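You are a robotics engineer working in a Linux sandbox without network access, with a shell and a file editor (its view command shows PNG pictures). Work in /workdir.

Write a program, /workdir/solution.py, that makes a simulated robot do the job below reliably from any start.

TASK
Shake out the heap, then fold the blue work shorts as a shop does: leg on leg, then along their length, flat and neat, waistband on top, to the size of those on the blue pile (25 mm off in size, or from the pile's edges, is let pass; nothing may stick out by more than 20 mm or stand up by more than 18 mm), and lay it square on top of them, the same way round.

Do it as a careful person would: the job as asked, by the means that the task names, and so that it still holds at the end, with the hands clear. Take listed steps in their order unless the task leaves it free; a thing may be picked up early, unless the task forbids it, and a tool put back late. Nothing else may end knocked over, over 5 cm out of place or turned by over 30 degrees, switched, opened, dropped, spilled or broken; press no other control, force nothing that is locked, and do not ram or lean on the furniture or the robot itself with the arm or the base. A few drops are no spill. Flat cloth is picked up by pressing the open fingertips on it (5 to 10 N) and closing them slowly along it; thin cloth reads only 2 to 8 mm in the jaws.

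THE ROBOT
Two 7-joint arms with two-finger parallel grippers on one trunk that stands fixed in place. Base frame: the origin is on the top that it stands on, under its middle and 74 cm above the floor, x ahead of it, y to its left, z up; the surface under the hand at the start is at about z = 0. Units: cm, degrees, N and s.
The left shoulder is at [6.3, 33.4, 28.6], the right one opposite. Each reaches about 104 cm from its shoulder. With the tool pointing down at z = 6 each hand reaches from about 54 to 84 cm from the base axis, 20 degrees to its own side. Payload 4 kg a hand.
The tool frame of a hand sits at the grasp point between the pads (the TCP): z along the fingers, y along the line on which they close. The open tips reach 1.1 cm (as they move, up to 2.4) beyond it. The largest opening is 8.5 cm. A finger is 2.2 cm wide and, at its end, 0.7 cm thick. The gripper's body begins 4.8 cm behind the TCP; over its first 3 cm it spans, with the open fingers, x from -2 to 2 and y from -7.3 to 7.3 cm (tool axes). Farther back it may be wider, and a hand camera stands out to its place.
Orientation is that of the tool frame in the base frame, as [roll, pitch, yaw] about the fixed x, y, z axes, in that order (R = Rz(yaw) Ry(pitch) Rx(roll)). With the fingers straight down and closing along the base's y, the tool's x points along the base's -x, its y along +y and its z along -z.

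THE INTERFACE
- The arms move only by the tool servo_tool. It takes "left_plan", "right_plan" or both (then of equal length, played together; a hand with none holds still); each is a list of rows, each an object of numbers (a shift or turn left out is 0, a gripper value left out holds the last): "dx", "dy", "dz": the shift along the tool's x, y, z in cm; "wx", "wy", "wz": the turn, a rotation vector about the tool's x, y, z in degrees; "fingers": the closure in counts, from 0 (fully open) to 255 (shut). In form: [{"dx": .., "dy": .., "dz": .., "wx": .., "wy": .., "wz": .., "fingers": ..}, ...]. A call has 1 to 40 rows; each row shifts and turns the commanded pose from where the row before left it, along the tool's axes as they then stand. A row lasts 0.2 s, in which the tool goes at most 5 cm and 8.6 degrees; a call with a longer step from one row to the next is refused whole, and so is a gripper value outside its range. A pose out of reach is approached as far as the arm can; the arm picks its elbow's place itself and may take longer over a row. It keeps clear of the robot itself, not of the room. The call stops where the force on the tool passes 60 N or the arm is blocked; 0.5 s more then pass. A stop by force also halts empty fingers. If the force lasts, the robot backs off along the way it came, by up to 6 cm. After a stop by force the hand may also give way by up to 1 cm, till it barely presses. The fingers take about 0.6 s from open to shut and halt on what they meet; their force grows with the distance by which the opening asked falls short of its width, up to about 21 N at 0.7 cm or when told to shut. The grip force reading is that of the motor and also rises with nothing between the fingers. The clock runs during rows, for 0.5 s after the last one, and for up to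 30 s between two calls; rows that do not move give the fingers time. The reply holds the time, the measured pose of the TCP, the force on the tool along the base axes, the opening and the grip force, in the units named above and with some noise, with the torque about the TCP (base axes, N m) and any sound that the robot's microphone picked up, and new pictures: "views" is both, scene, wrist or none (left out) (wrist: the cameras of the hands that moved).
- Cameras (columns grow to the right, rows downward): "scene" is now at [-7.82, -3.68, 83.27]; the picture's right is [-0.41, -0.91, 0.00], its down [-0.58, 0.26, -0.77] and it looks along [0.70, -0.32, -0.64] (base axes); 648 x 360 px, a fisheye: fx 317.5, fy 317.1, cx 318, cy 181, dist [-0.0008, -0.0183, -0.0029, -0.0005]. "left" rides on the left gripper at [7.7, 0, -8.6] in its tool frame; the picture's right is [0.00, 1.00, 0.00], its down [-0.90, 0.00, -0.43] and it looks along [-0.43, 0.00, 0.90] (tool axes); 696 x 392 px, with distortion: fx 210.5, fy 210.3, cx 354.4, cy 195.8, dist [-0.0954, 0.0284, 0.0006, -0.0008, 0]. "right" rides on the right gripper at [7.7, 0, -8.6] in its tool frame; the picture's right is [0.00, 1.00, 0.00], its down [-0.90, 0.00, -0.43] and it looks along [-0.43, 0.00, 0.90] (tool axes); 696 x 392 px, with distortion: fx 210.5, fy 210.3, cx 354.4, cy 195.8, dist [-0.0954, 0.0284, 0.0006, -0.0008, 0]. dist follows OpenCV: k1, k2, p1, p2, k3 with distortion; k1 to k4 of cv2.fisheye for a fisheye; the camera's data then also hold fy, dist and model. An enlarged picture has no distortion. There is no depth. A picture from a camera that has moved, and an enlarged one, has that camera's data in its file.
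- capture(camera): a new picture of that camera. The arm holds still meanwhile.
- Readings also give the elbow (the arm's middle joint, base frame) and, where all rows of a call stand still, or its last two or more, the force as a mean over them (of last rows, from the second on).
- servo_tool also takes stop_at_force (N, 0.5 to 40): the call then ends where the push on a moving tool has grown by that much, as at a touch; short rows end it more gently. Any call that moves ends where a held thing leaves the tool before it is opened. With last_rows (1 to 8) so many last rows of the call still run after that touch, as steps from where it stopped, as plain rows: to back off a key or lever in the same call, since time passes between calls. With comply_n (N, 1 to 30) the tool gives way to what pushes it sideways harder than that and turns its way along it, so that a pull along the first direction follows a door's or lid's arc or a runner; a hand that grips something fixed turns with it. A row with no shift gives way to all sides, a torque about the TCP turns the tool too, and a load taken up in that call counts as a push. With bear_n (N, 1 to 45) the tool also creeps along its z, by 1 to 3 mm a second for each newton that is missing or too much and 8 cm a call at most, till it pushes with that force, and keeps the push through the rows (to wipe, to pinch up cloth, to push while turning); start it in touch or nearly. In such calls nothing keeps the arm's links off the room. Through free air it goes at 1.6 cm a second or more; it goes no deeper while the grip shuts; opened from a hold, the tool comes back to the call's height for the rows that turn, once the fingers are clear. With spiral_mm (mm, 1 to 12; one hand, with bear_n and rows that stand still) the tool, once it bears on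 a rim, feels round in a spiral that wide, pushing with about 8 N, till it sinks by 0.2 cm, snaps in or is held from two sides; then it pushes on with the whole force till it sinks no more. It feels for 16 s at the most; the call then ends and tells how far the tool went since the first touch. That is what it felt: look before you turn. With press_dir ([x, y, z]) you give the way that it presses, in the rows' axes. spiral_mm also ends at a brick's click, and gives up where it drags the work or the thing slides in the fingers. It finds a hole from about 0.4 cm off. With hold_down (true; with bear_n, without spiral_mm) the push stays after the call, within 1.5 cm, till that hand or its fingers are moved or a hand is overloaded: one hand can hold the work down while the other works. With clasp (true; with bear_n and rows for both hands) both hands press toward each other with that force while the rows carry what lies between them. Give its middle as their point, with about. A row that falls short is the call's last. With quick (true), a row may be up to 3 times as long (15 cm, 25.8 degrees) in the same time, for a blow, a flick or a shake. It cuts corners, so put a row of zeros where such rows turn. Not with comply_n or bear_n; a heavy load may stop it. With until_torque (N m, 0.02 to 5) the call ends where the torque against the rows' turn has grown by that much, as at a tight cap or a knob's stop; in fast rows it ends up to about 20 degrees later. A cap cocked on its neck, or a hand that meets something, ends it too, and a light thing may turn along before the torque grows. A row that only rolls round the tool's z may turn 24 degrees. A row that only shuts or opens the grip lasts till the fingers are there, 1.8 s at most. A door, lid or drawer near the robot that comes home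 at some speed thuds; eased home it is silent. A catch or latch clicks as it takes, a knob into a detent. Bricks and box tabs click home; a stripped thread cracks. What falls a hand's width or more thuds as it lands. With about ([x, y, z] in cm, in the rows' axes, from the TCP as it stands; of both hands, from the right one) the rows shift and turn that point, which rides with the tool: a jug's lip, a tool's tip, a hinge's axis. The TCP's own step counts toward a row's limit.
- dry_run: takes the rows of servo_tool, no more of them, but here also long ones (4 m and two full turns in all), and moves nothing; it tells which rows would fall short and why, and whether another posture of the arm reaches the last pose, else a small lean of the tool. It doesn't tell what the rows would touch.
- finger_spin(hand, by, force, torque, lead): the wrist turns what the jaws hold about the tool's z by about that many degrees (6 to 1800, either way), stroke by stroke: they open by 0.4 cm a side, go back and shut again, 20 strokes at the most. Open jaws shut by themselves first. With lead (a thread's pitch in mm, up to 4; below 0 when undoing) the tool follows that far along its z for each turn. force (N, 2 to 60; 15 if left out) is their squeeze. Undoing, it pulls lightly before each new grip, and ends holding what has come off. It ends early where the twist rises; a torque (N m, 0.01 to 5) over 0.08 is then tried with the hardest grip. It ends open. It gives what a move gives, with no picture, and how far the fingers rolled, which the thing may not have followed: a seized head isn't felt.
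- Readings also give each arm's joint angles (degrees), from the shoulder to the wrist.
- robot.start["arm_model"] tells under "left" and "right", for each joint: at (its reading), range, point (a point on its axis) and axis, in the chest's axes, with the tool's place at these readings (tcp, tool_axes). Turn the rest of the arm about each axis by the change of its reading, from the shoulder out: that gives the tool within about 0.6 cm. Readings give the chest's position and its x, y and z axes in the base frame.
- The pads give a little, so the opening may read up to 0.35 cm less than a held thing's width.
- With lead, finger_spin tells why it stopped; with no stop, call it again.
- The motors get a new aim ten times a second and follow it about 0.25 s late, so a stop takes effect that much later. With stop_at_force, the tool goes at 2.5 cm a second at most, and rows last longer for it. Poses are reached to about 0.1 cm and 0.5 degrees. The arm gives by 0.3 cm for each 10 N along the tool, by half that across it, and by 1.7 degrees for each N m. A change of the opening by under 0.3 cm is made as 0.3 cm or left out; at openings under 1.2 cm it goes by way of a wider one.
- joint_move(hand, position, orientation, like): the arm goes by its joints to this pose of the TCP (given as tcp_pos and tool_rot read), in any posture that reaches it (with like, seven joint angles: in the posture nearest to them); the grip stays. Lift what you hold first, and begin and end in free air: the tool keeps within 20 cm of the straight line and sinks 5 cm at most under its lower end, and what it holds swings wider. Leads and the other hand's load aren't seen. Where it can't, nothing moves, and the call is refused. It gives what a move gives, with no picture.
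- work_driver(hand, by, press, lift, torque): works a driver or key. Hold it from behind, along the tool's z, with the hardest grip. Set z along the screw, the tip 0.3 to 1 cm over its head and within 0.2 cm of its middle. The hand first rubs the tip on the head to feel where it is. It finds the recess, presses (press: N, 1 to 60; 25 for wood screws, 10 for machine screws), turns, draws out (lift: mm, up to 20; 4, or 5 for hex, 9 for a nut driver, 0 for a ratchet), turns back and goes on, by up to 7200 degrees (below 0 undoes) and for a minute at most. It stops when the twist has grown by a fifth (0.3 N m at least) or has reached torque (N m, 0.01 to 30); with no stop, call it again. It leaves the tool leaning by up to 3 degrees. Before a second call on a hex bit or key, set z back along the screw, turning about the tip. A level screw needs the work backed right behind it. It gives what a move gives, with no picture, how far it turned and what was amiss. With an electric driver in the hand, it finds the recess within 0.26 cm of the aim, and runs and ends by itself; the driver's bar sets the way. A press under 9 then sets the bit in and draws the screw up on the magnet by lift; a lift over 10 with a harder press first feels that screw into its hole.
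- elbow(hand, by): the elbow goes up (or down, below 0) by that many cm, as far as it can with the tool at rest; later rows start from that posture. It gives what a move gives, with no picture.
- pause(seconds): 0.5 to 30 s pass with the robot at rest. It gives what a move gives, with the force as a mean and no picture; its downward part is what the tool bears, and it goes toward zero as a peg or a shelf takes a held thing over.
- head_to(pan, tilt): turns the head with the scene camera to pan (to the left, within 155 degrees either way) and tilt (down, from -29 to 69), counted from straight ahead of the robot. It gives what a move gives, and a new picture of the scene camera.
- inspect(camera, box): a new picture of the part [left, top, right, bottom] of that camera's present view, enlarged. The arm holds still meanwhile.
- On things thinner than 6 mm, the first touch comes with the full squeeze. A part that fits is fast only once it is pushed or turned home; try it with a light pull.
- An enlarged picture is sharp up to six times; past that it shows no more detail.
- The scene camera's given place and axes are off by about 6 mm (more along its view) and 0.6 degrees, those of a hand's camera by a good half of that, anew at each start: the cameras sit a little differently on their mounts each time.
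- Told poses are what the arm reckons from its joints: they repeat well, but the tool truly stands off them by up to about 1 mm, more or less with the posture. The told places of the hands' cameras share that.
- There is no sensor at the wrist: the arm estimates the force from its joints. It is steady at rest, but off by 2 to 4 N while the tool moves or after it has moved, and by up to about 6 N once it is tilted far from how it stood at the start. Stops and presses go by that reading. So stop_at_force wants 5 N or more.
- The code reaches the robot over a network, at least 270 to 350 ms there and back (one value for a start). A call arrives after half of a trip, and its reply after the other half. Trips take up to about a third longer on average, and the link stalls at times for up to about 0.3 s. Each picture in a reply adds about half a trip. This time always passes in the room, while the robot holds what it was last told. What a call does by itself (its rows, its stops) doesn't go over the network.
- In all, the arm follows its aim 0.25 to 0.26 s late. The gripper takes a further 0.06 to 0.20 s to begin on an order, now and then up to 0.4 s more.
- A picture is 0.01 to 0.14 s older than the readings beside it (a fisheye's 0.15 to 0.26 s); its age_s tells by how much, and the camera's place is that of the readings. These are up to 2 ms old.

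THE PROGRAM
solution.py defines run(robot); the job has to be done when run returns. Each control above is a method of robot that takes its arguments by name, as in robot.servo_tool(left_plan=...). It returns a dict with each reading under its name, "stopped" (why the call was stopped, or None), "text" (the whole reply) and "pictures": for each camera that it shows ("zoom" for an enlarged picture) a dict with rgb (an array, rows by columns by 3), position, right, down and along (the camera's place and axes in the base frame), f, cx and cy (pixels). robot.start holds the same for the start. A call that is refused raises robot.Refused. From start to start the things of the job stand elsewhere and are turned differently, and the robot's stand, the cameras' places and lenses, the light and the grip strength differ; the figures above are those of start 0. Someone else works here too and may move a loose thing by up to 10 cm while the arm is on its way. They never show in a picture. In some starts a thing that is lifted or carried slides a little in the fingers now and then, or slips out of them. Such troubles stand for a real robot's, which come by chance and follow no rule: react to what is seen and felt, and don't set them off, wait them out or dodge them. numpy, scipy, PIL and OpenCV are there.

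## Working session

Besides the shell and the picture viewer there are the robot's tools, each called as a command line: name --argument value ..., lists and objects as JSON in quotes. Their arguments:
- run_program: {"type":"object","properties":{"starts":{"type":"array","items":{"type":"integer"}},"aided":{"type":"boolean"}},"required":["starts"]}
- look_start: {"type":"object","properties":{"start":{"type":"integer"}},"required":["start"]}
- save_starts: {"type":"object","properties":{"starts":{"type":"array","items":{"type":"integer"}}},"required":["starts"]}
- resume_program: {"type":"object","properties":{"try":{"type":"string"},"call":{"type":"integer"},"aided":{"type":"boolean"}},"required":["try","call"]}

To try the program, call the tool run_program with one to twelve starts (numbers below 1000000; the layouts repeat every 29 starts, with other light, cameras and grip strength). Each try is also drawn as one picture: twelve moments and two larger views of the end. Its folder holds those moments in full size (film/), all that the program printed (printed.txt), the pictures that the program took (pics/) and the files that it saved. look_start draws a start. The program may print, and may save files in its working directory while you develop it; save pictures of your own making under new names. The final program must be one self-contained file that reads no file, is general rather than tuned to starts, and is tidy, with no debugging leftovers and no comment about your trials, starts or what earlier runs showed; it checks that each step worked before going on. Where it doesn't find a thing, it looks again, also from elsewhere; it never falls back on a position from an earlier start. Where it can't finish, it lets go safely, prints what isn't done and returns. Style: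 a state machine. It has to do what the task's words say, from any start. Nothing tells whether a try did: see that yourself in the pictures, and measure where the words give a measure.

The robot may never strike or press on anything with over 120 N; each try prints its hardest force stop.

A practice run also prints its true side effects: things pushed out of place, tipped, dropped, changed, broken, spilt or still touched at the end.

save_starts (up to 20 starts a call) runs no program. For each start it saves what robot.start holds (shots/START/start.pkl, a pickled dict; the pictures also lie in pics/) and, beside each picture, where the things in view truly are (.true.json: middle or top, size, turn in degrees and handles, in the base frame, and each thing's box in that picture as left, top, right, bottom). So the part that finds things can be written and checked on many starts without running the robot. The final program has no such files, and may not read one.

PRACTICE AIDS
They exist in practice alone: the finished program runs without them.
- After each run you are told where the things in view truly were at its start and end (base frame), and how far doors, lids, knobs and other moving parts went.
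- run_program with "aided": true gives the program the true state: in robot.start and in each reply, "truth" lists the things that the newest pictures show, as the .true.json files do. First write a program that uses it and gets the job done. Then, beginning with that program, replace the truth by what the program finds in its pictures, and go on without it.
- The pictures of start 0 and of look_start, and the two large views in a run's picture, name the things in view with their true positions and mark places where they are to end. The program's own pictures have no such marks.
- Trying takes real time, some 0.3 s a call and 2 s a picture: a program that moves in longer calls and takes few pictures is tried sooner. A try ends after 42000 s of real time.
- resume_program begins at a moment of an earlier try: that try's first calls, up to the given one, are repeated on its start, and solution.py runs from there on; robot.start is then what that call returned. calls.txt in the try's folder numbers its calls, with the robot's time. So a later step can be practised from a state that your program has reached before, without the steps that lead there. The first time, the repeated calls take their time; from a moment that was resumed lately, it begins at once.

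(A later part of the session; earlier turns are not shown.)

```bash
cd /workdir && cat src/a_geo.py src/b_arms.py
```

```text
"""Shake out a pair of shorts, fold them twice and lay them on the pile.

Units are cm and degrees, in the robot's base frame.
"""
import functools
import itertools

import cv2
import numpy as np
from scipy.ndimage import binary_fill_holes, gaussian_filter1d, map_coordinates, median_filter
from scipy.optimize import least_squares
from scipy.spatial.transform import Rotation

HANDS = ("left", "right")
SIDE = {"left": 1, "right": -1}
OTHER = {"left": "right", "right": "left"}

# Outline of a folded pair: first axis from the middle fold to the side seam,
# second axis from the cross fold to the waistband.
FOLDED = np.array([(-15.5, -12.4), (11.2, -12.7), (13.4, 6.5), (5.7, 6.7),
                   (3.7, 9.7), (3.7, 13.8), (-15.1, 14.0)])
PILE_SIZE, PILE_TOP = (31.7, 27.8), 3.2
WAIST, LENGTH = 37.4, 45.7          # of the shorts when they lie open
LIGHT_PINCH = 3.4   # an opening that gathers only the top layer
TIP = 2.4           # the shut fingertips reach this far beyond the tool point


# ---------------------------------------------------------------- geometry

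def unit(v):
    v = np.asarray(v, float)
    return v / (np.linalg.norm(v) + 1e-12)


def dist(a, b):
    return np.linalg.norm(np.asarray(a, float) - b, axis=-1)


def heading(angle):
    return np.array([np.cos(np.radians(angle)), np.sin(np.radians(angle))])


def bearing(v):
    return float(np.degrees(np.arctan2(v[1], v[0])))


def wrap(angle, period=360):
    return (angle + period / 2) % period - period / 2


def short_of(value, least):
    return np.maximum(least - value, 0)


def placed(shape, origin, angle):
    """Points of a shape whose first axis is laid along the given angle."""
    shape = np.asarray(shape, float)
    return (np.asarray(origin) + shape[..., :1] * heading(angle)
            + shape[..., 1:] * heading(angle + 90))


def local(points, origin, angle):
    """The inverse of placed()."""
    d = np.asarray(points, float) - origin
    return np.stack([d @ heading(angle), d @ heading(angle + 90)], -1)


def lifted(points, z):
    points = np.asarray(points, float)
    return np.concatenate([points, np.full(points.shape[:-1] + (1,), float(z))], -1)


def outline(polygon, spacing=0.5):
    """Evenly spaced points round a polygon."""
    ends = zip(polygon, np.roll(polygon, -1, 0))
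    return np.vstack([np.linspace(a, b, max(1, int(dist(a, b) / spacing)), endpoint=False)
                      for a, b in ends])


# ---------------------------------------------------------------- plan grid

RES = 0.25
CORNER = np.array([105.0, 95.0])
GRID = np.stack(np.meshgrid(CORNER[0] - RES * np.arange(440),
                            CORNER[1] - RES * np.arange(760), indexing="ij"), -1)


def cell(points):
    """Column and row of points in the plan grid."""
    return ((CORNER - np.asarray(points, float)) / RES)[..., ::-1]


def value_at(field, points):
    c = cell(points).reshape(-1, 2)
    values = map_coordinates(field, [c[:, 1], c[:, 0]], order=1, mode="nearest")
    return values.reshape(np.shape(points)[:-1])


def disc(radius):
    size = 2 * int(round(radius / RES)) + 1
    return cv2.getStructuringElement(cv2.MORPH_ELLIPSE, (size, size))


def depth(mask):
    """Signed distance to a mask's border, positive inside."""
    inside = cv2.distanceTransform(mask.astype("u1"), cv2.DIST_L2, 5)
    outside = cv2.distanceTransform((~mask).astype("u1"), cv2.DIST_L2, 5)
    return RES * np.clip(np.where(mask, inside - 0.5, 0.5 - outside), -999, 999)


def grown(mask, by):
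    return depth(mask) > -by


def opened(mask, radius):
    return cv2.morphologyEx(mask.astype("u1"), cv2.MORPH_OPEN, disc(radius)) > 0


def filled(polygon):
    mask = np.zeros(GRID.shape[:2], "u1")
    cv2.fillPoly(mask, [np.round(cell(polygon) * 8).astype("i4")], 1, shift=3)
    return mask > 0


def border(mask):
    """Evenly spaced points round a mask, and the inward normals there."""
    rings = cv2.findContours(mask.astype("u1"), cv2.RETR_EXTERNAL, cv2.CHAIN_APPROX_NONE)[0]
    columns, rows = max(rings, key=len)[::4, 0].T
    points = gaussian_filter1d(outline(GRID[rows, columns], RES), 6, axis=0, mode="wrap")
    along = np.roll(points, -1, 0) - np.roll(points, 1, 0)
    return points, along[:, ::-1] * [-1, 1] / (np.linalg.norm(along, axis=1, keepdims=True) + 1e-9)


def area(mask):
    return mask.sum() * RES ** 2


def blobs(mask, least):
    """The connected parts of a mask with at least that area, largest first."""
    _, labels, stats, _ = cv2.connectedComponentsWithStats(mask.astype("u1"))
    order = 1 + np.argsort(-stats[1:, 4])
    return [labels == i for i in order if stats[i, 4] * RES ** 2 >= least]


# ---------------------------------------------------------------- pictures

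def project(picture, points):
    """Pixels of points in a picture, and which of them lie inside it."""
    d = np.asarray(points, float) - picture["position"]
    x, y, z = (d @ np.asarray(picture[axis]) for axis in ("right", "down", "along"))
    k = picture.get("dist")
    if k is not None and picture.get("model") == "fisheye":
        r = np.hypot(x, y) + 1e-9
        t = np.arctan2(r, z)
        gain = t * np.polyval([k[3], k[2], k[1], k[0], 1], t * t) / r
        u, v, seen = x * gain, y * gain, t < 1.1
    else:
        seen = z > 0.5
        u, v = x / np.maximum(z, 0.5), y / np.maximum(z, 0.5)
        if k is not None:
            r2 = u * u + v * v
            seen = seen & (r2 < 5)
            gain = np.polyval([k[4], k[1], k[0], 1], r2)
            u, v = (u * gain + 2 * k[2] * u * v + k[3] * (r2 + 2 * u * u),
                    v * gain + 2 * k[3] * u * v + k[2] * (r2 + 2 * v * v))
    u = u * picture["f"] + picture["cx"]
    v = v * picture.get("fy", picture["f"]) + picture["cy"]
    rows, columns = picture["rgb"].shape[:2]
    seen = seen & (u >= 0) & (u <= columns - 1) & (v >= 0) & (v <= rows - 1)
    return np.stack([u, v], -1), seen


def sample(picture, image, points):
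    """An image's values where its picture shows a 2-d array of points."""
    pixels, seen = project(picture, points)
    pixels = np.where(seen[..., None], pixels, -9).astype("f4")
    return cv2.remap(image, pixels[..., 0], pixels[..., 1], cv2.INTER_LINEAR), seen


def blueness(picture, blur=1.0):
    rgb = cv2.GaussianBlur(picture["rgb"].astype("f4"), (0, 0), blur)
    return (rgb[..., 2] - rgb[..., 0]) / (rgb.sum(-1) + 15)


def plan_blueness(picture, z):
    return sample(picture, blueness(picture), lifted(GRID, z))


def cast(picture, points, z):
    """Where the camera's rays through points meet the level z."""
    eye = np.asarray(picture["position"], float)
    d = np.asarray(points, float) - eye
    return eye[:2] + d[..., :2] * ((z - eye[2]) / np.minimum(d[..., 2:], -1.0))


def corrected(picture, error):
    """A picture with its camera moved by a shift and a turn in its own axes."""
    axes = np.array([picture[axis] for axis in ("right", "down", "along")], float).T
    right, down, along = (axes @ Rotation.from_rotvec(error[3:], degrees=True).as_matrix()).T
    return dict(picture, position=picture["position"] + axes @ error[:3],
                right=right, down=down, along=along)


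def find_pads(picture, tcp, axes):
    """A point on the shut jaws and the point where the picture seems to show it.

    The mark is the pair of light pads between the dark fingers.
    """
    step = 0.05
    face = np.sign(axes[:, 0] @ (picture["position"] - tcp))
    origin = tcp + TIP * axes[:, 2] + 1.1 * face * axes[:, 0]
    z, y = np.meshgrid(np.arange(-4.2, -0.9, step), np.arange(-1.15, 1.16, step), indexing="ij")
    mark = ((z > -3.6) & (abs(y) > 0.07) & (abs(y) < 0.58)).astype("f4")
    z, y = np.meshgrid(np.arange(-7.2, 2.1, step), np.arange(-4.15, 4.16, step), indexing="ij")
    points = origin + z[..., None] * axes[:, 2] + y[..., None] * axes[:, 1]
    grey, _ = sample(picture, picture["rgb"].astype("f4").mean(-1), points)
    match = cv2.matchTemplate(grey, cv2.GaussianBlur(mark, (0, 0), 1.2), cv2.TM_CCOEFF_NORMED)
    _, best, _, (column, row) = cv2.minMaxLoc(match)
    if best < 0.8:
        return None
    return origin, origin + (row * step - 3) * axes[:, 2] + (column * step - 3) * axes[:, 1]


def camera_error(view, sightings):
    """The mounting error that explains where the pads were seen."""
    def misfit(error):
        moved = corrected(view, error)
        off = [project(moved, true)[0] - project(view, seen)[0] for true, seen in sightings]
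        return np.r_[np.ravel(off) / 0.3, error / [0.6, 0.6, 1.2, 0.6, 0.6, 0.6]]
    return least_squares(misfit, np.zeros(6), loss="soft_l1", f_scale=3).x


def tones(picture):
    """The blueness of the table's wood and of the cloth."""
    blue, seen = plan_blueness(picture, 0)
    wood = float(np.percentile(blue[seen & (dist(GRID, (26, 0)) < 12)], 40))
    near = seen & (GRID[..., 0] > 18) & (dist(GRID, (0, 0)) < 90)
    cloth = opened(near & (blue > wood + 0.17) & (blue < wood + 0.33), 5)
    return wood, float(np.percentile(blue[cloth], 60)) if cloth.any() else wood + 0.23


def find_table(picture, wood, hidden):
    """The corners of the table top: the rectangle best lined by steps from wood to dark."""
    blue, seen = plan_blueness(picture, 0)
    red = cv2.GaussianBlur(picture["rgb"][..., 0].astype("f4"), (0, 0), 0.7)
    light = sample(picture, np.log(red + 10), lifted(GRID, 0))[0]
    layers = np.dstack([light, blue, seen & ~hidden]).astype("f4")
    along, across = np.arange(-20, 115.0), np.arange(-95, 96.0)
    lattice = np.stack(np.meshgrid(along, across, indexing="ij"), -1)
    fits = []
    for angle in np.arange(-70, 70.1, 1):
        where = cell(placed(lattice, (0, 0), angle)).astype("f4")
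        turned = cv2.remap(layers, where, None, cv2.INTER_LINEAR)

        def edge(way, axis):
            inner, outer = np.roll(turned, way, axis), np.roll(turned, -way, axis)
            step = np.clip((inner[..., 0] - outer[..., 0]) / 0.25, 0, 1)
            counts = (inner[..., 1] < wood + 0.06) & (np.roll(outer, -way, axis)[..., 1] < wood + 0.17)
            return (step * counts - 0.2) * inner[..., 2] * outer[..., 2]

        lefts = np.where(across > 10, edge(1, 1).cumsum(0), -99)
        rights = np.where(across < -10, edge(-1, 1).cumsum(0), -99)
        fronts = edge(1, 0).cumsum(1)
        rows, left, right = np.arange(len(along)), lefts.argmax(1), rights.argmax(1)
        score = lefts[rows, left] + rights[rows, right] + fronts[rows, left] - fronts[rows, right]
        far = np.where(along > 45, score, -99).argmax()
        fits.append((score[far], angle, along[far], across[left[far]], across[right[far]]))
    _, angle, far, left, right = max(fits)
    return placed([(-20, right), (far, right), (far, left), (-20, left)], (0, 0), angle)


def fit_outline(shape, mask, hidden, guesses, foot=None):
    """The (misfit, origin, angle) of a shape whose border best follows a mask's.

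    The misfit is the share of the area in which the two differ. For a thick
    thing, foot tells where the picture shows the lower end of its sides.
    """
    field, blind = depth(mask), depth(hidden)
    rim = outline(shape)

    def offsets(x):
        points = placed(rim, x[:2], x[2])
        off = value_at(field, points)
        if foot is not None:
            off = np.minimum(off, value_at(field, foot(points)))
        return np.where(value_at(blind, points) > -1, 0.3, off)

    def misfit(x):
        return area((filled(placed(shape, x[:2], x[2])) ^ mask) & ~hidden) / max(area(mask), 1)

    fits = [least_squares(offsets, guess, loss="cauchy", f_scale=0.5, max_nfev=25).x
            for guess in sorted(guesses, key=misfit)[:5]]
    best = min(fits, key=misfit)
    return misfit(best), best[:2], wrap(best[2])


def find_pile(picture, parts, hidden):
    """The (misfit, centre, angle) of the pile, from the pieces of cloth seen at its top's level."""
    def foot(points):
        return cast(picture, lifted(points, PILE_TOP / 2), PILE_TOP)

    fits = [(1.0, np.zeros(2), 0.0)]
    for part in parts:
        part = binary_fill_holes(part)
        middle = GRID[part].mean(0)
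        guesses = [np.r_[middle - placed((-2.5, -1), (0, 0), a), a] for a in range(0, 360, 10)]
        fits.append(fit_outline(FOLDED, part, hidden, guesses, foot))
    return min(fits, key=lambda fit: fit[0])


def shadow(picture, rods, z):
    """What rods (end, end, radius) hide of the level z in a picture."""
    eye = np.asarray(picture["position"], float)
    rays = lifted(GRID[::2, ::2], z) - eye
    rays /= np.linalg.norm(rays, axis=-1, keepdims=True)
    hidden = np.zeros(rays.shape[:2], bool)
    for a, b, radius in rods:
        for point in np.linspace(a, b, 2 + int(dist(a, b) / 4)) - eye:
            hidden |= rays @ point > np.sqrt(max(point @ point - radius ** 2, 0))
    return hidden.repeat(2, 0).repeat(2, 1)


# ---------------------------------------------------------------- arms
#
# A pose is [x, y, z, yaw, lean_x, lean_y]: the place of the shut fingertips, the
# side on which the hand's camera stands, and where the fingers point off the plumb.

UPPER_ARM, FOREARM, HAND = 42.1, 31.4, 33.4
DOWN = np.diag([1.0, -1.0, -1.0])
# The knuckles and the camera's corners, from the fingertips, in the tool's axes.
BULGES = np.array([(0, 7, -8.5), (0, -7, -8.5), (10, 4, -10), (10, -4, -10)])


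def shoulder(hand):
    return np.array([6.0, 33.0 * SIDE[hand], 28.6])


def tool_axes(pose):
    lean = Rotation.from_rotvec([pose[5], -pose[4], 0], degrees=True)
    return (lean * Rotation.from_euler("z", pose[3], degrees=True)).as_matrix() @ DOWN


def posture(hand, tip, leans):
    """For each lean: how far the arm is from being at ease, and its upper arm's angle from upright."""
    size = np.linalg.norm(leans, axis=-1, keepdims=True) + 1e-9
    axis = np.concatenate([np.sin(np.radians(size)) * leans / size, -np.cos(np.radians(size))], -1)
    wrist = tip - HAND * axis - shoulder(hand)
    span, out = np.linalg.norm(wrist, axis=-1), np.linalg.norm(wrist[..., :2], axis=-1)
    rise = np.arctan2(wrist[..., 2], out)

    def corner(side, other):
        return np.arccos(np.clip((side ** 2 + span ** 2 - other ** 2) / (2 * side * span), -1, 1))

    slope = rise - corner(FOREARM, UPPER_ARM)
    along = np.cos(slope) * (wrist[..., :2] * axis[..., :2]).sum(-1) / out + np.sin(slope) * axis[..., 2]
    bend = np.degrees(np.arccos(np.clip(along, -1, 1)))
    return (np.maximum.reduce([0 * span, span - 70.5, 30 - span, 15 - out, (bend - 106) / 2]),
            90 - np.degrees(rise + corner(UPPER_ARM, FOREARM)))


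def eased(hand, pose, way=None):
    """The pose with the least added lean, along a given way or else the arm's, that is at ease.

    An upright upper arm is shunned too, as the arm winds itself up there.
    """
    pose = np.array(pose, float)
    if way is None:
        way = unit(pose[:2] - shoulder(hand)[:2])
    amounts = np.arange(-60, 101.0)
    leans = pose[4:] + amounts[:, None] * way
    strain, tilt = posture(hand, pose[:3], leans)
    pose[4:] = leans[np.argmin(100 * strain + 3 * short_of(tilt, 9) + abs(amounts))]
< truncated lines 373-462 >
...s = []
        for hand in HANDS:
            tcp, (front, _, along) = self.tcp(hand), self.axes(hand).T
            palm = tcp - 9 * along
            rods += [(tcp - 18 * along, palm, 5.5), (palm, palm + 7 * front, 4), (palm, tcp, 3)]
        return rods

    def fingers(self, hand):
        """The open fingers as rods."""
        tcp, (_, across, along) = self.tcp(hand), self.axes(hand).T
        return [(tcp + side * 5 * across + 1.5 * along, tcp + side * 6 * across - 6 * along, 2)
                for side in (1, -1)] + [(tcp - 6 * along - 5 * across, tcp - 6 * along + 5 * across, 2.5)]

    def rows(self, hand, poses, fingers):
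        place, axes, rows = self.tcp(hand), self.axes(hand), []
        for i, pose in enumerate(poses):
            to_axes = tool_axes(pose)
            to_place = pose[:3] - TIP * to_axes[:, 2]
            turn = Rotation.from_matrix(axes.T @ to_axes).as_rotvec(degrees=True)
            row = dict(zip(("dx", "dy", "dz", "wx", "wy", "wz"),
                           map(float, np.r_[axes.T @ (to_place - place), turn])))
            if fingers is not None:
                counts = np.atleast_1d(fingers)
                row["fingers"] = int(counts[min(i, len(counts) - 1)])
                self.shut[hand] = row["fingers"] == 255
            rows.append(row)
            place, axes = to_place, to_axes
        return rows

    def play(self, paths, fingers=None, **options):
        """Runs one row for each pose. Fingers: counts for all hands, or by hand."""
        counts = fingers if isinstance(fingers, dict) else dict.fromkeys(paths, fingers)
        plans = {hand + "_plan": self.rows(hand, poses, counts.get(hand))
                 for hand, poses in paths.items()}
        return self.read(self.robot.servo_tool(**plans, **options))

    def route(self, stations, step):
        """Poses, one for each row, that lead the hands together through the stations."""
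        turn = 7.5 if step < 5 else min(2.2 * step, 22)
        here = {hand: self.poses[hand] for station in stations for hand in station}
        paths = {hand: [] for hand in here}
        for station in stations:
            goal = {hand: np.asarray(station.get(hand, here[hand]), float) for hand in here}
            ts = np.linspace(0, 1, 41)
            fine = {hand: np.array([here[hand] + t * (goal[hand] - here[hand]) for t in ts])
                    for hand in here}
            for hand in here:
                fine[hand][1:] = [eased(hand, pose) if pose[2] > 7 else pose for pose in fine[hand][1:]]
                goal[hand] = fine[hand][-1]
            moves = np.array([np.diff(poses, axis=0) for poses in fine.values()])
            turns = np.linalg.norm(moves[..., 3:], axis=-1)
            shifts = np.linalg.norm(moves[..., :3], axis=-1) + TIP * np.radians(turns)
            clock = np.r_[0, np.cumsum(np.maximum(shifts / step, turns / turn).max(0) + 1e-6)]
            ticks = np.linspace(0, clock[-1], int(np.ceil(clock[-1])) + 1)[1:]
            for hand in here:
                paths[hand] += list(np.stack([np.interp(ticks, clock, c) for c in fine[hand].T], -1))
            here = goal
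        return paths

    def move(self, *stations, step=9.0, fingers=None):
        """Moves through stations, each a pose by hand, at step cm a row."""
        paths = self.route(stations, step)
        for _ in range(4):
            for first in range(0, len(next(iter(paths.values()))), 40):
                part = {hand: poses[first:first + 40] for hand, poses in paths.items()}
                reply = self.play(part, fingers, quick=step > 5 or first > 0)
                if reply["stopped"]:
                    raise Setback("a move was stopped: " + str(reply["stopped"]))
                gaps = np.max([dist(np.array(poses)[:, :3], self.poses[hand][:3])
                               for hand, poses in part.items()], axis=0)
                if gaps[-1] > 1.2:
                    break
            else:
                return
            log('SHORT', gaps[-1].round(1), reply['text'].replace('\n', ' | '))  #DEV
            self.raise_elbows()
            rest = range(first + min(gaps.argmin() + 1, len(gaps) - 1), len(next(iter(paths.values()))))
            paths = self.route([{hand: poses[i] for hand, poses in paths.items()} for i in rest], step)
        if gaps[-1] > 4:
            raise Setback("an arm can't get where it should")

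    def swing(self, start, goal):
        """Stations that lead free hands round their shoulders rather than close past them."""
        stations = [{} for _ in range(4)]
        for hand in goal:
            centre = shoulder(hand)[:2]
            a, b = start[hand][:2] - centre, goal[hand][:2] - centre
            for station, t in zip(stations, (0.25, 0.5, 0.75, 1)):
                pose = (1 - t) * start[hand] + t * goal[hand]
                pose[:2] = centre + (((1 - t) * np.hypot(*a) + t * np.hypot(*b))
                                     * heading((1 - t) * bearing(a) + t * bearing(b)))
                station[hand] = eased(hand, pose) if t < 1 else pose
        return stations

    def rest_pose(self, hand):
        return np.array([40.0, 56.0 * SIDE[hand], 26, 0, 0, 0])

    def unwind(self, hand, pose):
        """Goes to a pose by the joints, into the usual posture: elbow up and wrist unwound."""
        axes, out = tool_axes(pose), bearing(pose[:3] - shoulder(hand))
        try:
            self.read(self.robot.joint_move(
                hand=hand, position=(pose[:3] - TIP * axes[:, 2]).tolist(),
                orientation=Rotation.from_matrix(axes).as_euler("xyz", degrees=True).tolist(),
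                like=[-SIDE[hand] * out, 18, 0, 90, 0, 72, SIDE[hand] * out]))
        except self.robot.Refused:
            log('REFUSED unwind', hand)  #DEV
            self.move(*self.swing(self.poses, {hand: pose}))

    def home(self, hands=HANDS):
        """Sends hands to their rest poses, first the one that is most on the other's side."""
        for hand in sorted(hands, key=lambda hand: SIDE[hand] * self.xy(hand)[1]):
            self.unwind(hand, self.rest_pose(hand))

    def twisted(self, hand):
        """Whether the arm has wound itself far from its usual posture."""
        joints = self.reply[hand + "_joint angles"]
        out = bearing(self.poses[hand][:3] - shoulder(hand))
        return abs(joints[0] + SIDE[hand] * out) > 80 or abs(joints[2]) > 100 or abs(joints[4]) > 80

    def raise_elbows(self):
        """Brings up an elbow that has drifted sideways; the hands stay where they are."""
        for hand in HANDS:
            _, tilt, drift = self.reply[hand + "_joint angles"][:3]
            if tilt > 12 and 45 < abs(drift) < 100:
                note('elbow ' + hand)  #DEV
                self.read(self.robot.elbow(hand=hand, by=20))
                note('  ->')  #DEV

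    def lift(self, z, hands=HANDS):
        """A station straight above the hands, at z or higher."""
        return {hand: raised(self.poses[hand], max(0, z - self.poses[hand][2])) for hand in hands}

    def withdraw(self, hands=HANDS, fingers=None):
        """Straight up from the cloth, and out of the head camera's way."""
        up = self.lift(14, hands)
        self.move({hand: raised(self.poses[hand], 2) for hand in hands}, up,
                  *self.swing(up, {hand: self.rest_pose(hand) for hand in hands}), step=12, fingers=fingers)
        self.home([hand for hand in hands if self.twisted(hand)])

    def let_go(self, hands=HANDS, opening=5.0):
        self.play({hand: [self.poses[hand]] * 2 for hand in hands}, closure(opening))

    def reach(self, low, openings):
        """Brings free hands down on poses by hand, from above."""
        for hand in filter(self.twisted, low):
            self.move(self.lift(18, [hand]))
            self.home([hand])
        start = self.lift(12, low)
        self.move(start, *self.swing(start, {hand: raised(pose, 11) for hand, pose in low.items()}),
                  {hand: raised(pose, 2.5) for hand, pose in low.items()}, low, low,
                  fingers={hand: closure(openings[hand]) for hand in low})

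    def pinch(self, grips, over=0.0, force=7):
        """Presses the open tips on the cloth and closes them slowly along it."""
        self.reach({hand: level(hand, grip.place, over + 0.5, grip.yaw) for hand, grip in grips.items()},
                   {hand: grip.opening for hand, grip in grips.items()})
        self.work_fingers(grips, np.r_[0, 0, 0, np.linspace(0, 1, 7)], force)
        self.latest = next(iter(grips))
        note('pinch')  #DEV

    def work_fingers(self, grips, shares, force):
        """Moves the pressing fingertips through shares of their grips' closing."""
        self.play({hand: [self.poses[hand]] * len(shares) for hand in grips},
                  {hand: [closure(grip.opening + share * (grip.rest - grip.opening)) for share in shares]
                   for hand, grip in grips.items()}, bear_n=force)

    def thickness_within(self, least, most=np.inf):
        return all(least < self.width(hand) < most for hand in HANDS)

    def grasp(self, grips, least, most=np.inf, over=0.0, force=7):
        """Pinches with both hands, and tells whether they hold the right layers, also when lifted a little.

        If they don't, they spread the cloth out again and leave it.
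        """
        self.pinch(grips, over, force)
        if self.thickness_within(least, most):
            low = dict(self.poses)
            self.move(self.lift(3.5), step=3)
            note('lifted')  #DEV
            if self.thickness_within(least):
                return True
            self.move(low, step=3)
        self.work_fingers(grips, np.linspace(0.8, 0, 6), force)
        self.withdraw()
        return False

    def pat(self, hand, poses, opening):
        """Dabs the fingertips down on each pose in turn, and withdraws."""
        start = self.lift(12, [hand])
        self.move(start, *self.swing(start, {hand: raised(poses[0], 8)}), fingers=closure(opening))
        self.move(*[{hand: raised(pose, z)} for pose in poses for z in (3.7, 0, 0, 0, 3.7)], step=7)
        self.withdraw([hand])

    def shake(self, hands=HANDS, stroke=8):
        reply = self.play({hand: [raised(self.poses[hand], -stroke), self.poses[hand]] * 2
                           + [self.poses[hand]] * 2 for hand in hands}, quick=True)
        if reply["stopped"]:
            raise Setback("the shaking was stopped: " + str(reply["stopped"]))

    def check_hold(self, hands=HANDS):
        for hand in hands:
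            if not self.holds(hand):
                raise Setback("the %s hand doesn't hold the cloth" % hand)


class Grip:
    """A pinch: its place and yaw, and the openings before and after."""

    def __init__(self, place, yaw, opening, rest=0.0):
        self.place, self.yaw, self.opening, self.rest = np.asarray(place, float), yaw, opening, rest


def roll(hand, place, yaw):
    """How far a wrist is rolled from its middle."""
    return abs(yaw - bearing(place - shoulder(hand)[:2]))


def choose_yaws(grips, later=None):
    """Turns each grip by half a turn or not, to leave the wrists the most room.

    Later holds the places by hand to which the cloth is then carried.
    """
    hands = list(grips)
    axis = bearing(grips["left"].place - grips["right"].place) if later else 0
    turn = wrap(bearing(later["left"] - later["right"]) - axis) if later else 0

    def cost(yaws):
        rolls = [roll(hand, grips[hand].place, yaw) for hand, yaw in zip(hands, yaws)]
        if later is None:
            return max(rolls)
        rolls += [roll(hand, later[hand], yaw + turn) for hand, yaw in zip(hands, yaws)]
        cameras = [grips[hand].place + 11 * heading(yaw) for hand, yaw in zip(hands, yaws)]
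        camera_under = sum(0.1 * short_of(90, dist(later[hand], shoulder(hand)[:2])) * angle
                           for hand, angle in zip(hands, rolls[2:]))
        return max(rolls) + 0.1 * sum(rolls) + camera_under + 30 * short_of(dist(*cameras), 6)

    options = [wrap(grips[hand].yaw, 180) + np.array([-180, 0, 180]) for hand in hands]
    for hand, yaw in zip(hands, min(itertools.product(*options), key=cost)):
        grips[hand].yaw = float(yaw)
    return grips


class Hold:
    """Cloth that hangs between the two hands, which keep their distance and their yaws to it."""

    def __init__(self, arms, span, yaw=None):
        self.arms, self.span = arms, span
        self.middle = (arms.xy("left") + arms.xy("right")) / 2
        self.axis = bearing(arms.xy("left") - arms.xy("right"))
        self.height = arms.poses["left"][2]
        self.yaws = {hand: arms.yaw(hand) - self.axis if yaw is None else yaw for hand in HANDS}

    def station(self, middle, z, make=aloft):
        half = self.span / 2 * heading(self.axis)
        return {hand: make(hand, middle + SIDE[hand] * half, z, self.axis + self.yaws[hand]) for hand in HANDS}

    def carry(self, places, z):
        """Lifts the cloth, and brings the hands over places by hand."""
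        start, axis, goal = self.middle, self.axis, (places["left"] + places["right"]) / 2
        turn = wrap(bearing(places["left"] - places["right"]) - axis)
        stations = [self.arms.lift(6), self.station(start, 0.55 * z)]
        for share in np.linspace(0, 1, 3 + int(abs(turn) / 20))[1:]:
            self.axis = axis + share * turn
            stations.append(self.station(start + share * (goal - start), z * min(1, 0.55 + share)))
        self.middle, self.height = goal, z
        self.arms.move(*stations, step=8)
        self.arms.check_hold()

    def stretch(self, most, slack):
        """Draws the hands apart till the cloth is taut, then gives it some slack."""
        arms, stations = self.arms, []
        for self.span in np.linspace(self.span, most, 2 + int((most - self.span) / 2))[1:]:
            stations.append(self.station(self.middle, self.height))
        arms.play({hand: [station[hand] for station in stations] for hand in HANDS}, stop_at_force=6)
        self.span = arms.span() - slack
        log('span', round(arms.span(), 1))  #DEV
        arms.move(self.station(self.middle, self.height))

    def lay(self, end, way, path, over=0.0, step=7.0):
        """Draws the cloth out along a way, by a path of (distance before the end, height)."""
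        self.middle = end
        self.arms.move(*[self.station(end - back * way, over + z, aloft if z > 4 else level)
                         for back, z in path], step=step)
        self.arms.check_hold()

    def release(self, sweep, opening):
        """Opens the hands and sweeps each a little way, so that the pinched pleat falls over."""
        arms, paths = self.arms, {}
        for hand in HANDS:
            pose = raised(arms.poses[hand], 0.4 * opening * abs(arms.axes(hand)[2, 1]))
            paths[hand] = [eased(hand, shifted(pose, share * sweep)) for share in (0, 0.2, 0.6, 1, 1)]
        arms.play(paths, closure(opening), quick=True)
```

```bash
cd /workdir && sed -n 50,145p src/b_arms.py
```

```text
    leans = pose[4:] + amounts[:, None] * way
    strain, tilt = posture(hand, pose[:3], leans)
    pose[4:] = leans[np.argmin(100 * strain + 3 * short_of(tilt, 9) + abs(amounts))]
    return pose


def aloft(hand, xy, z, yaw):
    return eased(hand, np.r_[xy, z, yaw, 0, 0])


def level(hand, xy, z, yaw):
    """A pose with both fingertips at the height z, leaning no more than the reach needs.

    A hand that must lean far stays higher, so that no other part of it comes lower.
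    """
    pose = eased(hand, np.r_[xy, z, yaw, 0, 0], heading(yaw))
    if np.hypot(*pose[4:]) > 50 or posture(hand, pose[:3], pose[4:])[0] > 0.5:
        pose = aloft(hand, xy, z, yaw)
    up = tool_axes(pose)[2]
    pose[2] += max(1.1 * np.hypot(*up[:2]), -(BULGES @ up).min() - 0.5)
    return pose


def raised(pose, by):
    return pose + [0, 0, by, 0, 0, 0]


def shifted(pose, by):
    return pose + np.r_[by, 0, 0, 0, 0]


def closure(opening):
    return int(round(255 * (1 - opening / 8.5)))


class Setback(Exception):
    """A step didn't work; the cloth has to be taken up afresh."""


class Arms:
    """The two arms, moved along poses."""

    def __init__(self, robot):
        self.robot = robot
        self.poses = {}
        self.shut = dict.fromkeys(HANDS, False)
        self.latest = None      # the hand that pinched last
        self.read(robot.start)

    def read(self, reply):
        self.reply = reply
        for hand in HANDS:
            axes = self.axes(hand)
            tip = self.tcp(hand) + TIP * axes[:, 2]
            lean = np.degrees(np.arccos(np.clip(-axes[2, 2], -1, 1))) * unit(axes[:2, 2])
            yaw = bearing((tool_axes([0, 0, 0, 0, *lean]) @ DOWN).T @ axes[:, 0])
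            out = bearing(tip - shoulder(hand))
            self.poses[hand] = np.r_[tip, out + wrap(yaw - out), lean]
        return reply

    def tcp(self, hand):
        return np.array(self.reply[hand + "_tcp_pos"], float)

    def axes(self, hand):
        return Rotation.from_euler("xyz", self.reply[hand + "_tool_rot"], degrees=True).as_matrix()

    def xy(self, hand):
        return self.poses[hand][:2]

    def yaw(self, hand):
        return self.poses[hand][3]

    def width(self, hand):
        return self.reply[hand + "_width"]

    def holds(self, hand):
        return self.shut[hand] and self.width(hand) > 0.12

    def span(self):
        return float(dist(self.poses["left"][:3], self.poses["right"][:3]))

    def links(self):
        """The arms' white links as rods (end, end, radius)."""
        rods = []
        for hand in HANDS:
            top, elbow = shoulder(hand), np.array(self.reply[hand + "_elbow"], float)
            wrist, flange = self.tcp(hand) - np.outer((31, 18), self.axes(hand)[:, 2])
            rods += [(top * [1, 1, 0], top, 6), (top, elbow, 7), (elbow, wrist, 6), (wrist, flange, 5.5)]
        return rods

    def grippers(self):
        """The dark grippers, with their cameras, as rods."""
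        rods = []
        for hand in HANDS:
            tcp, (front, _, along) = self.tcp(hand), self.axes(hand).T
            palm = tcp - 9 * along
```

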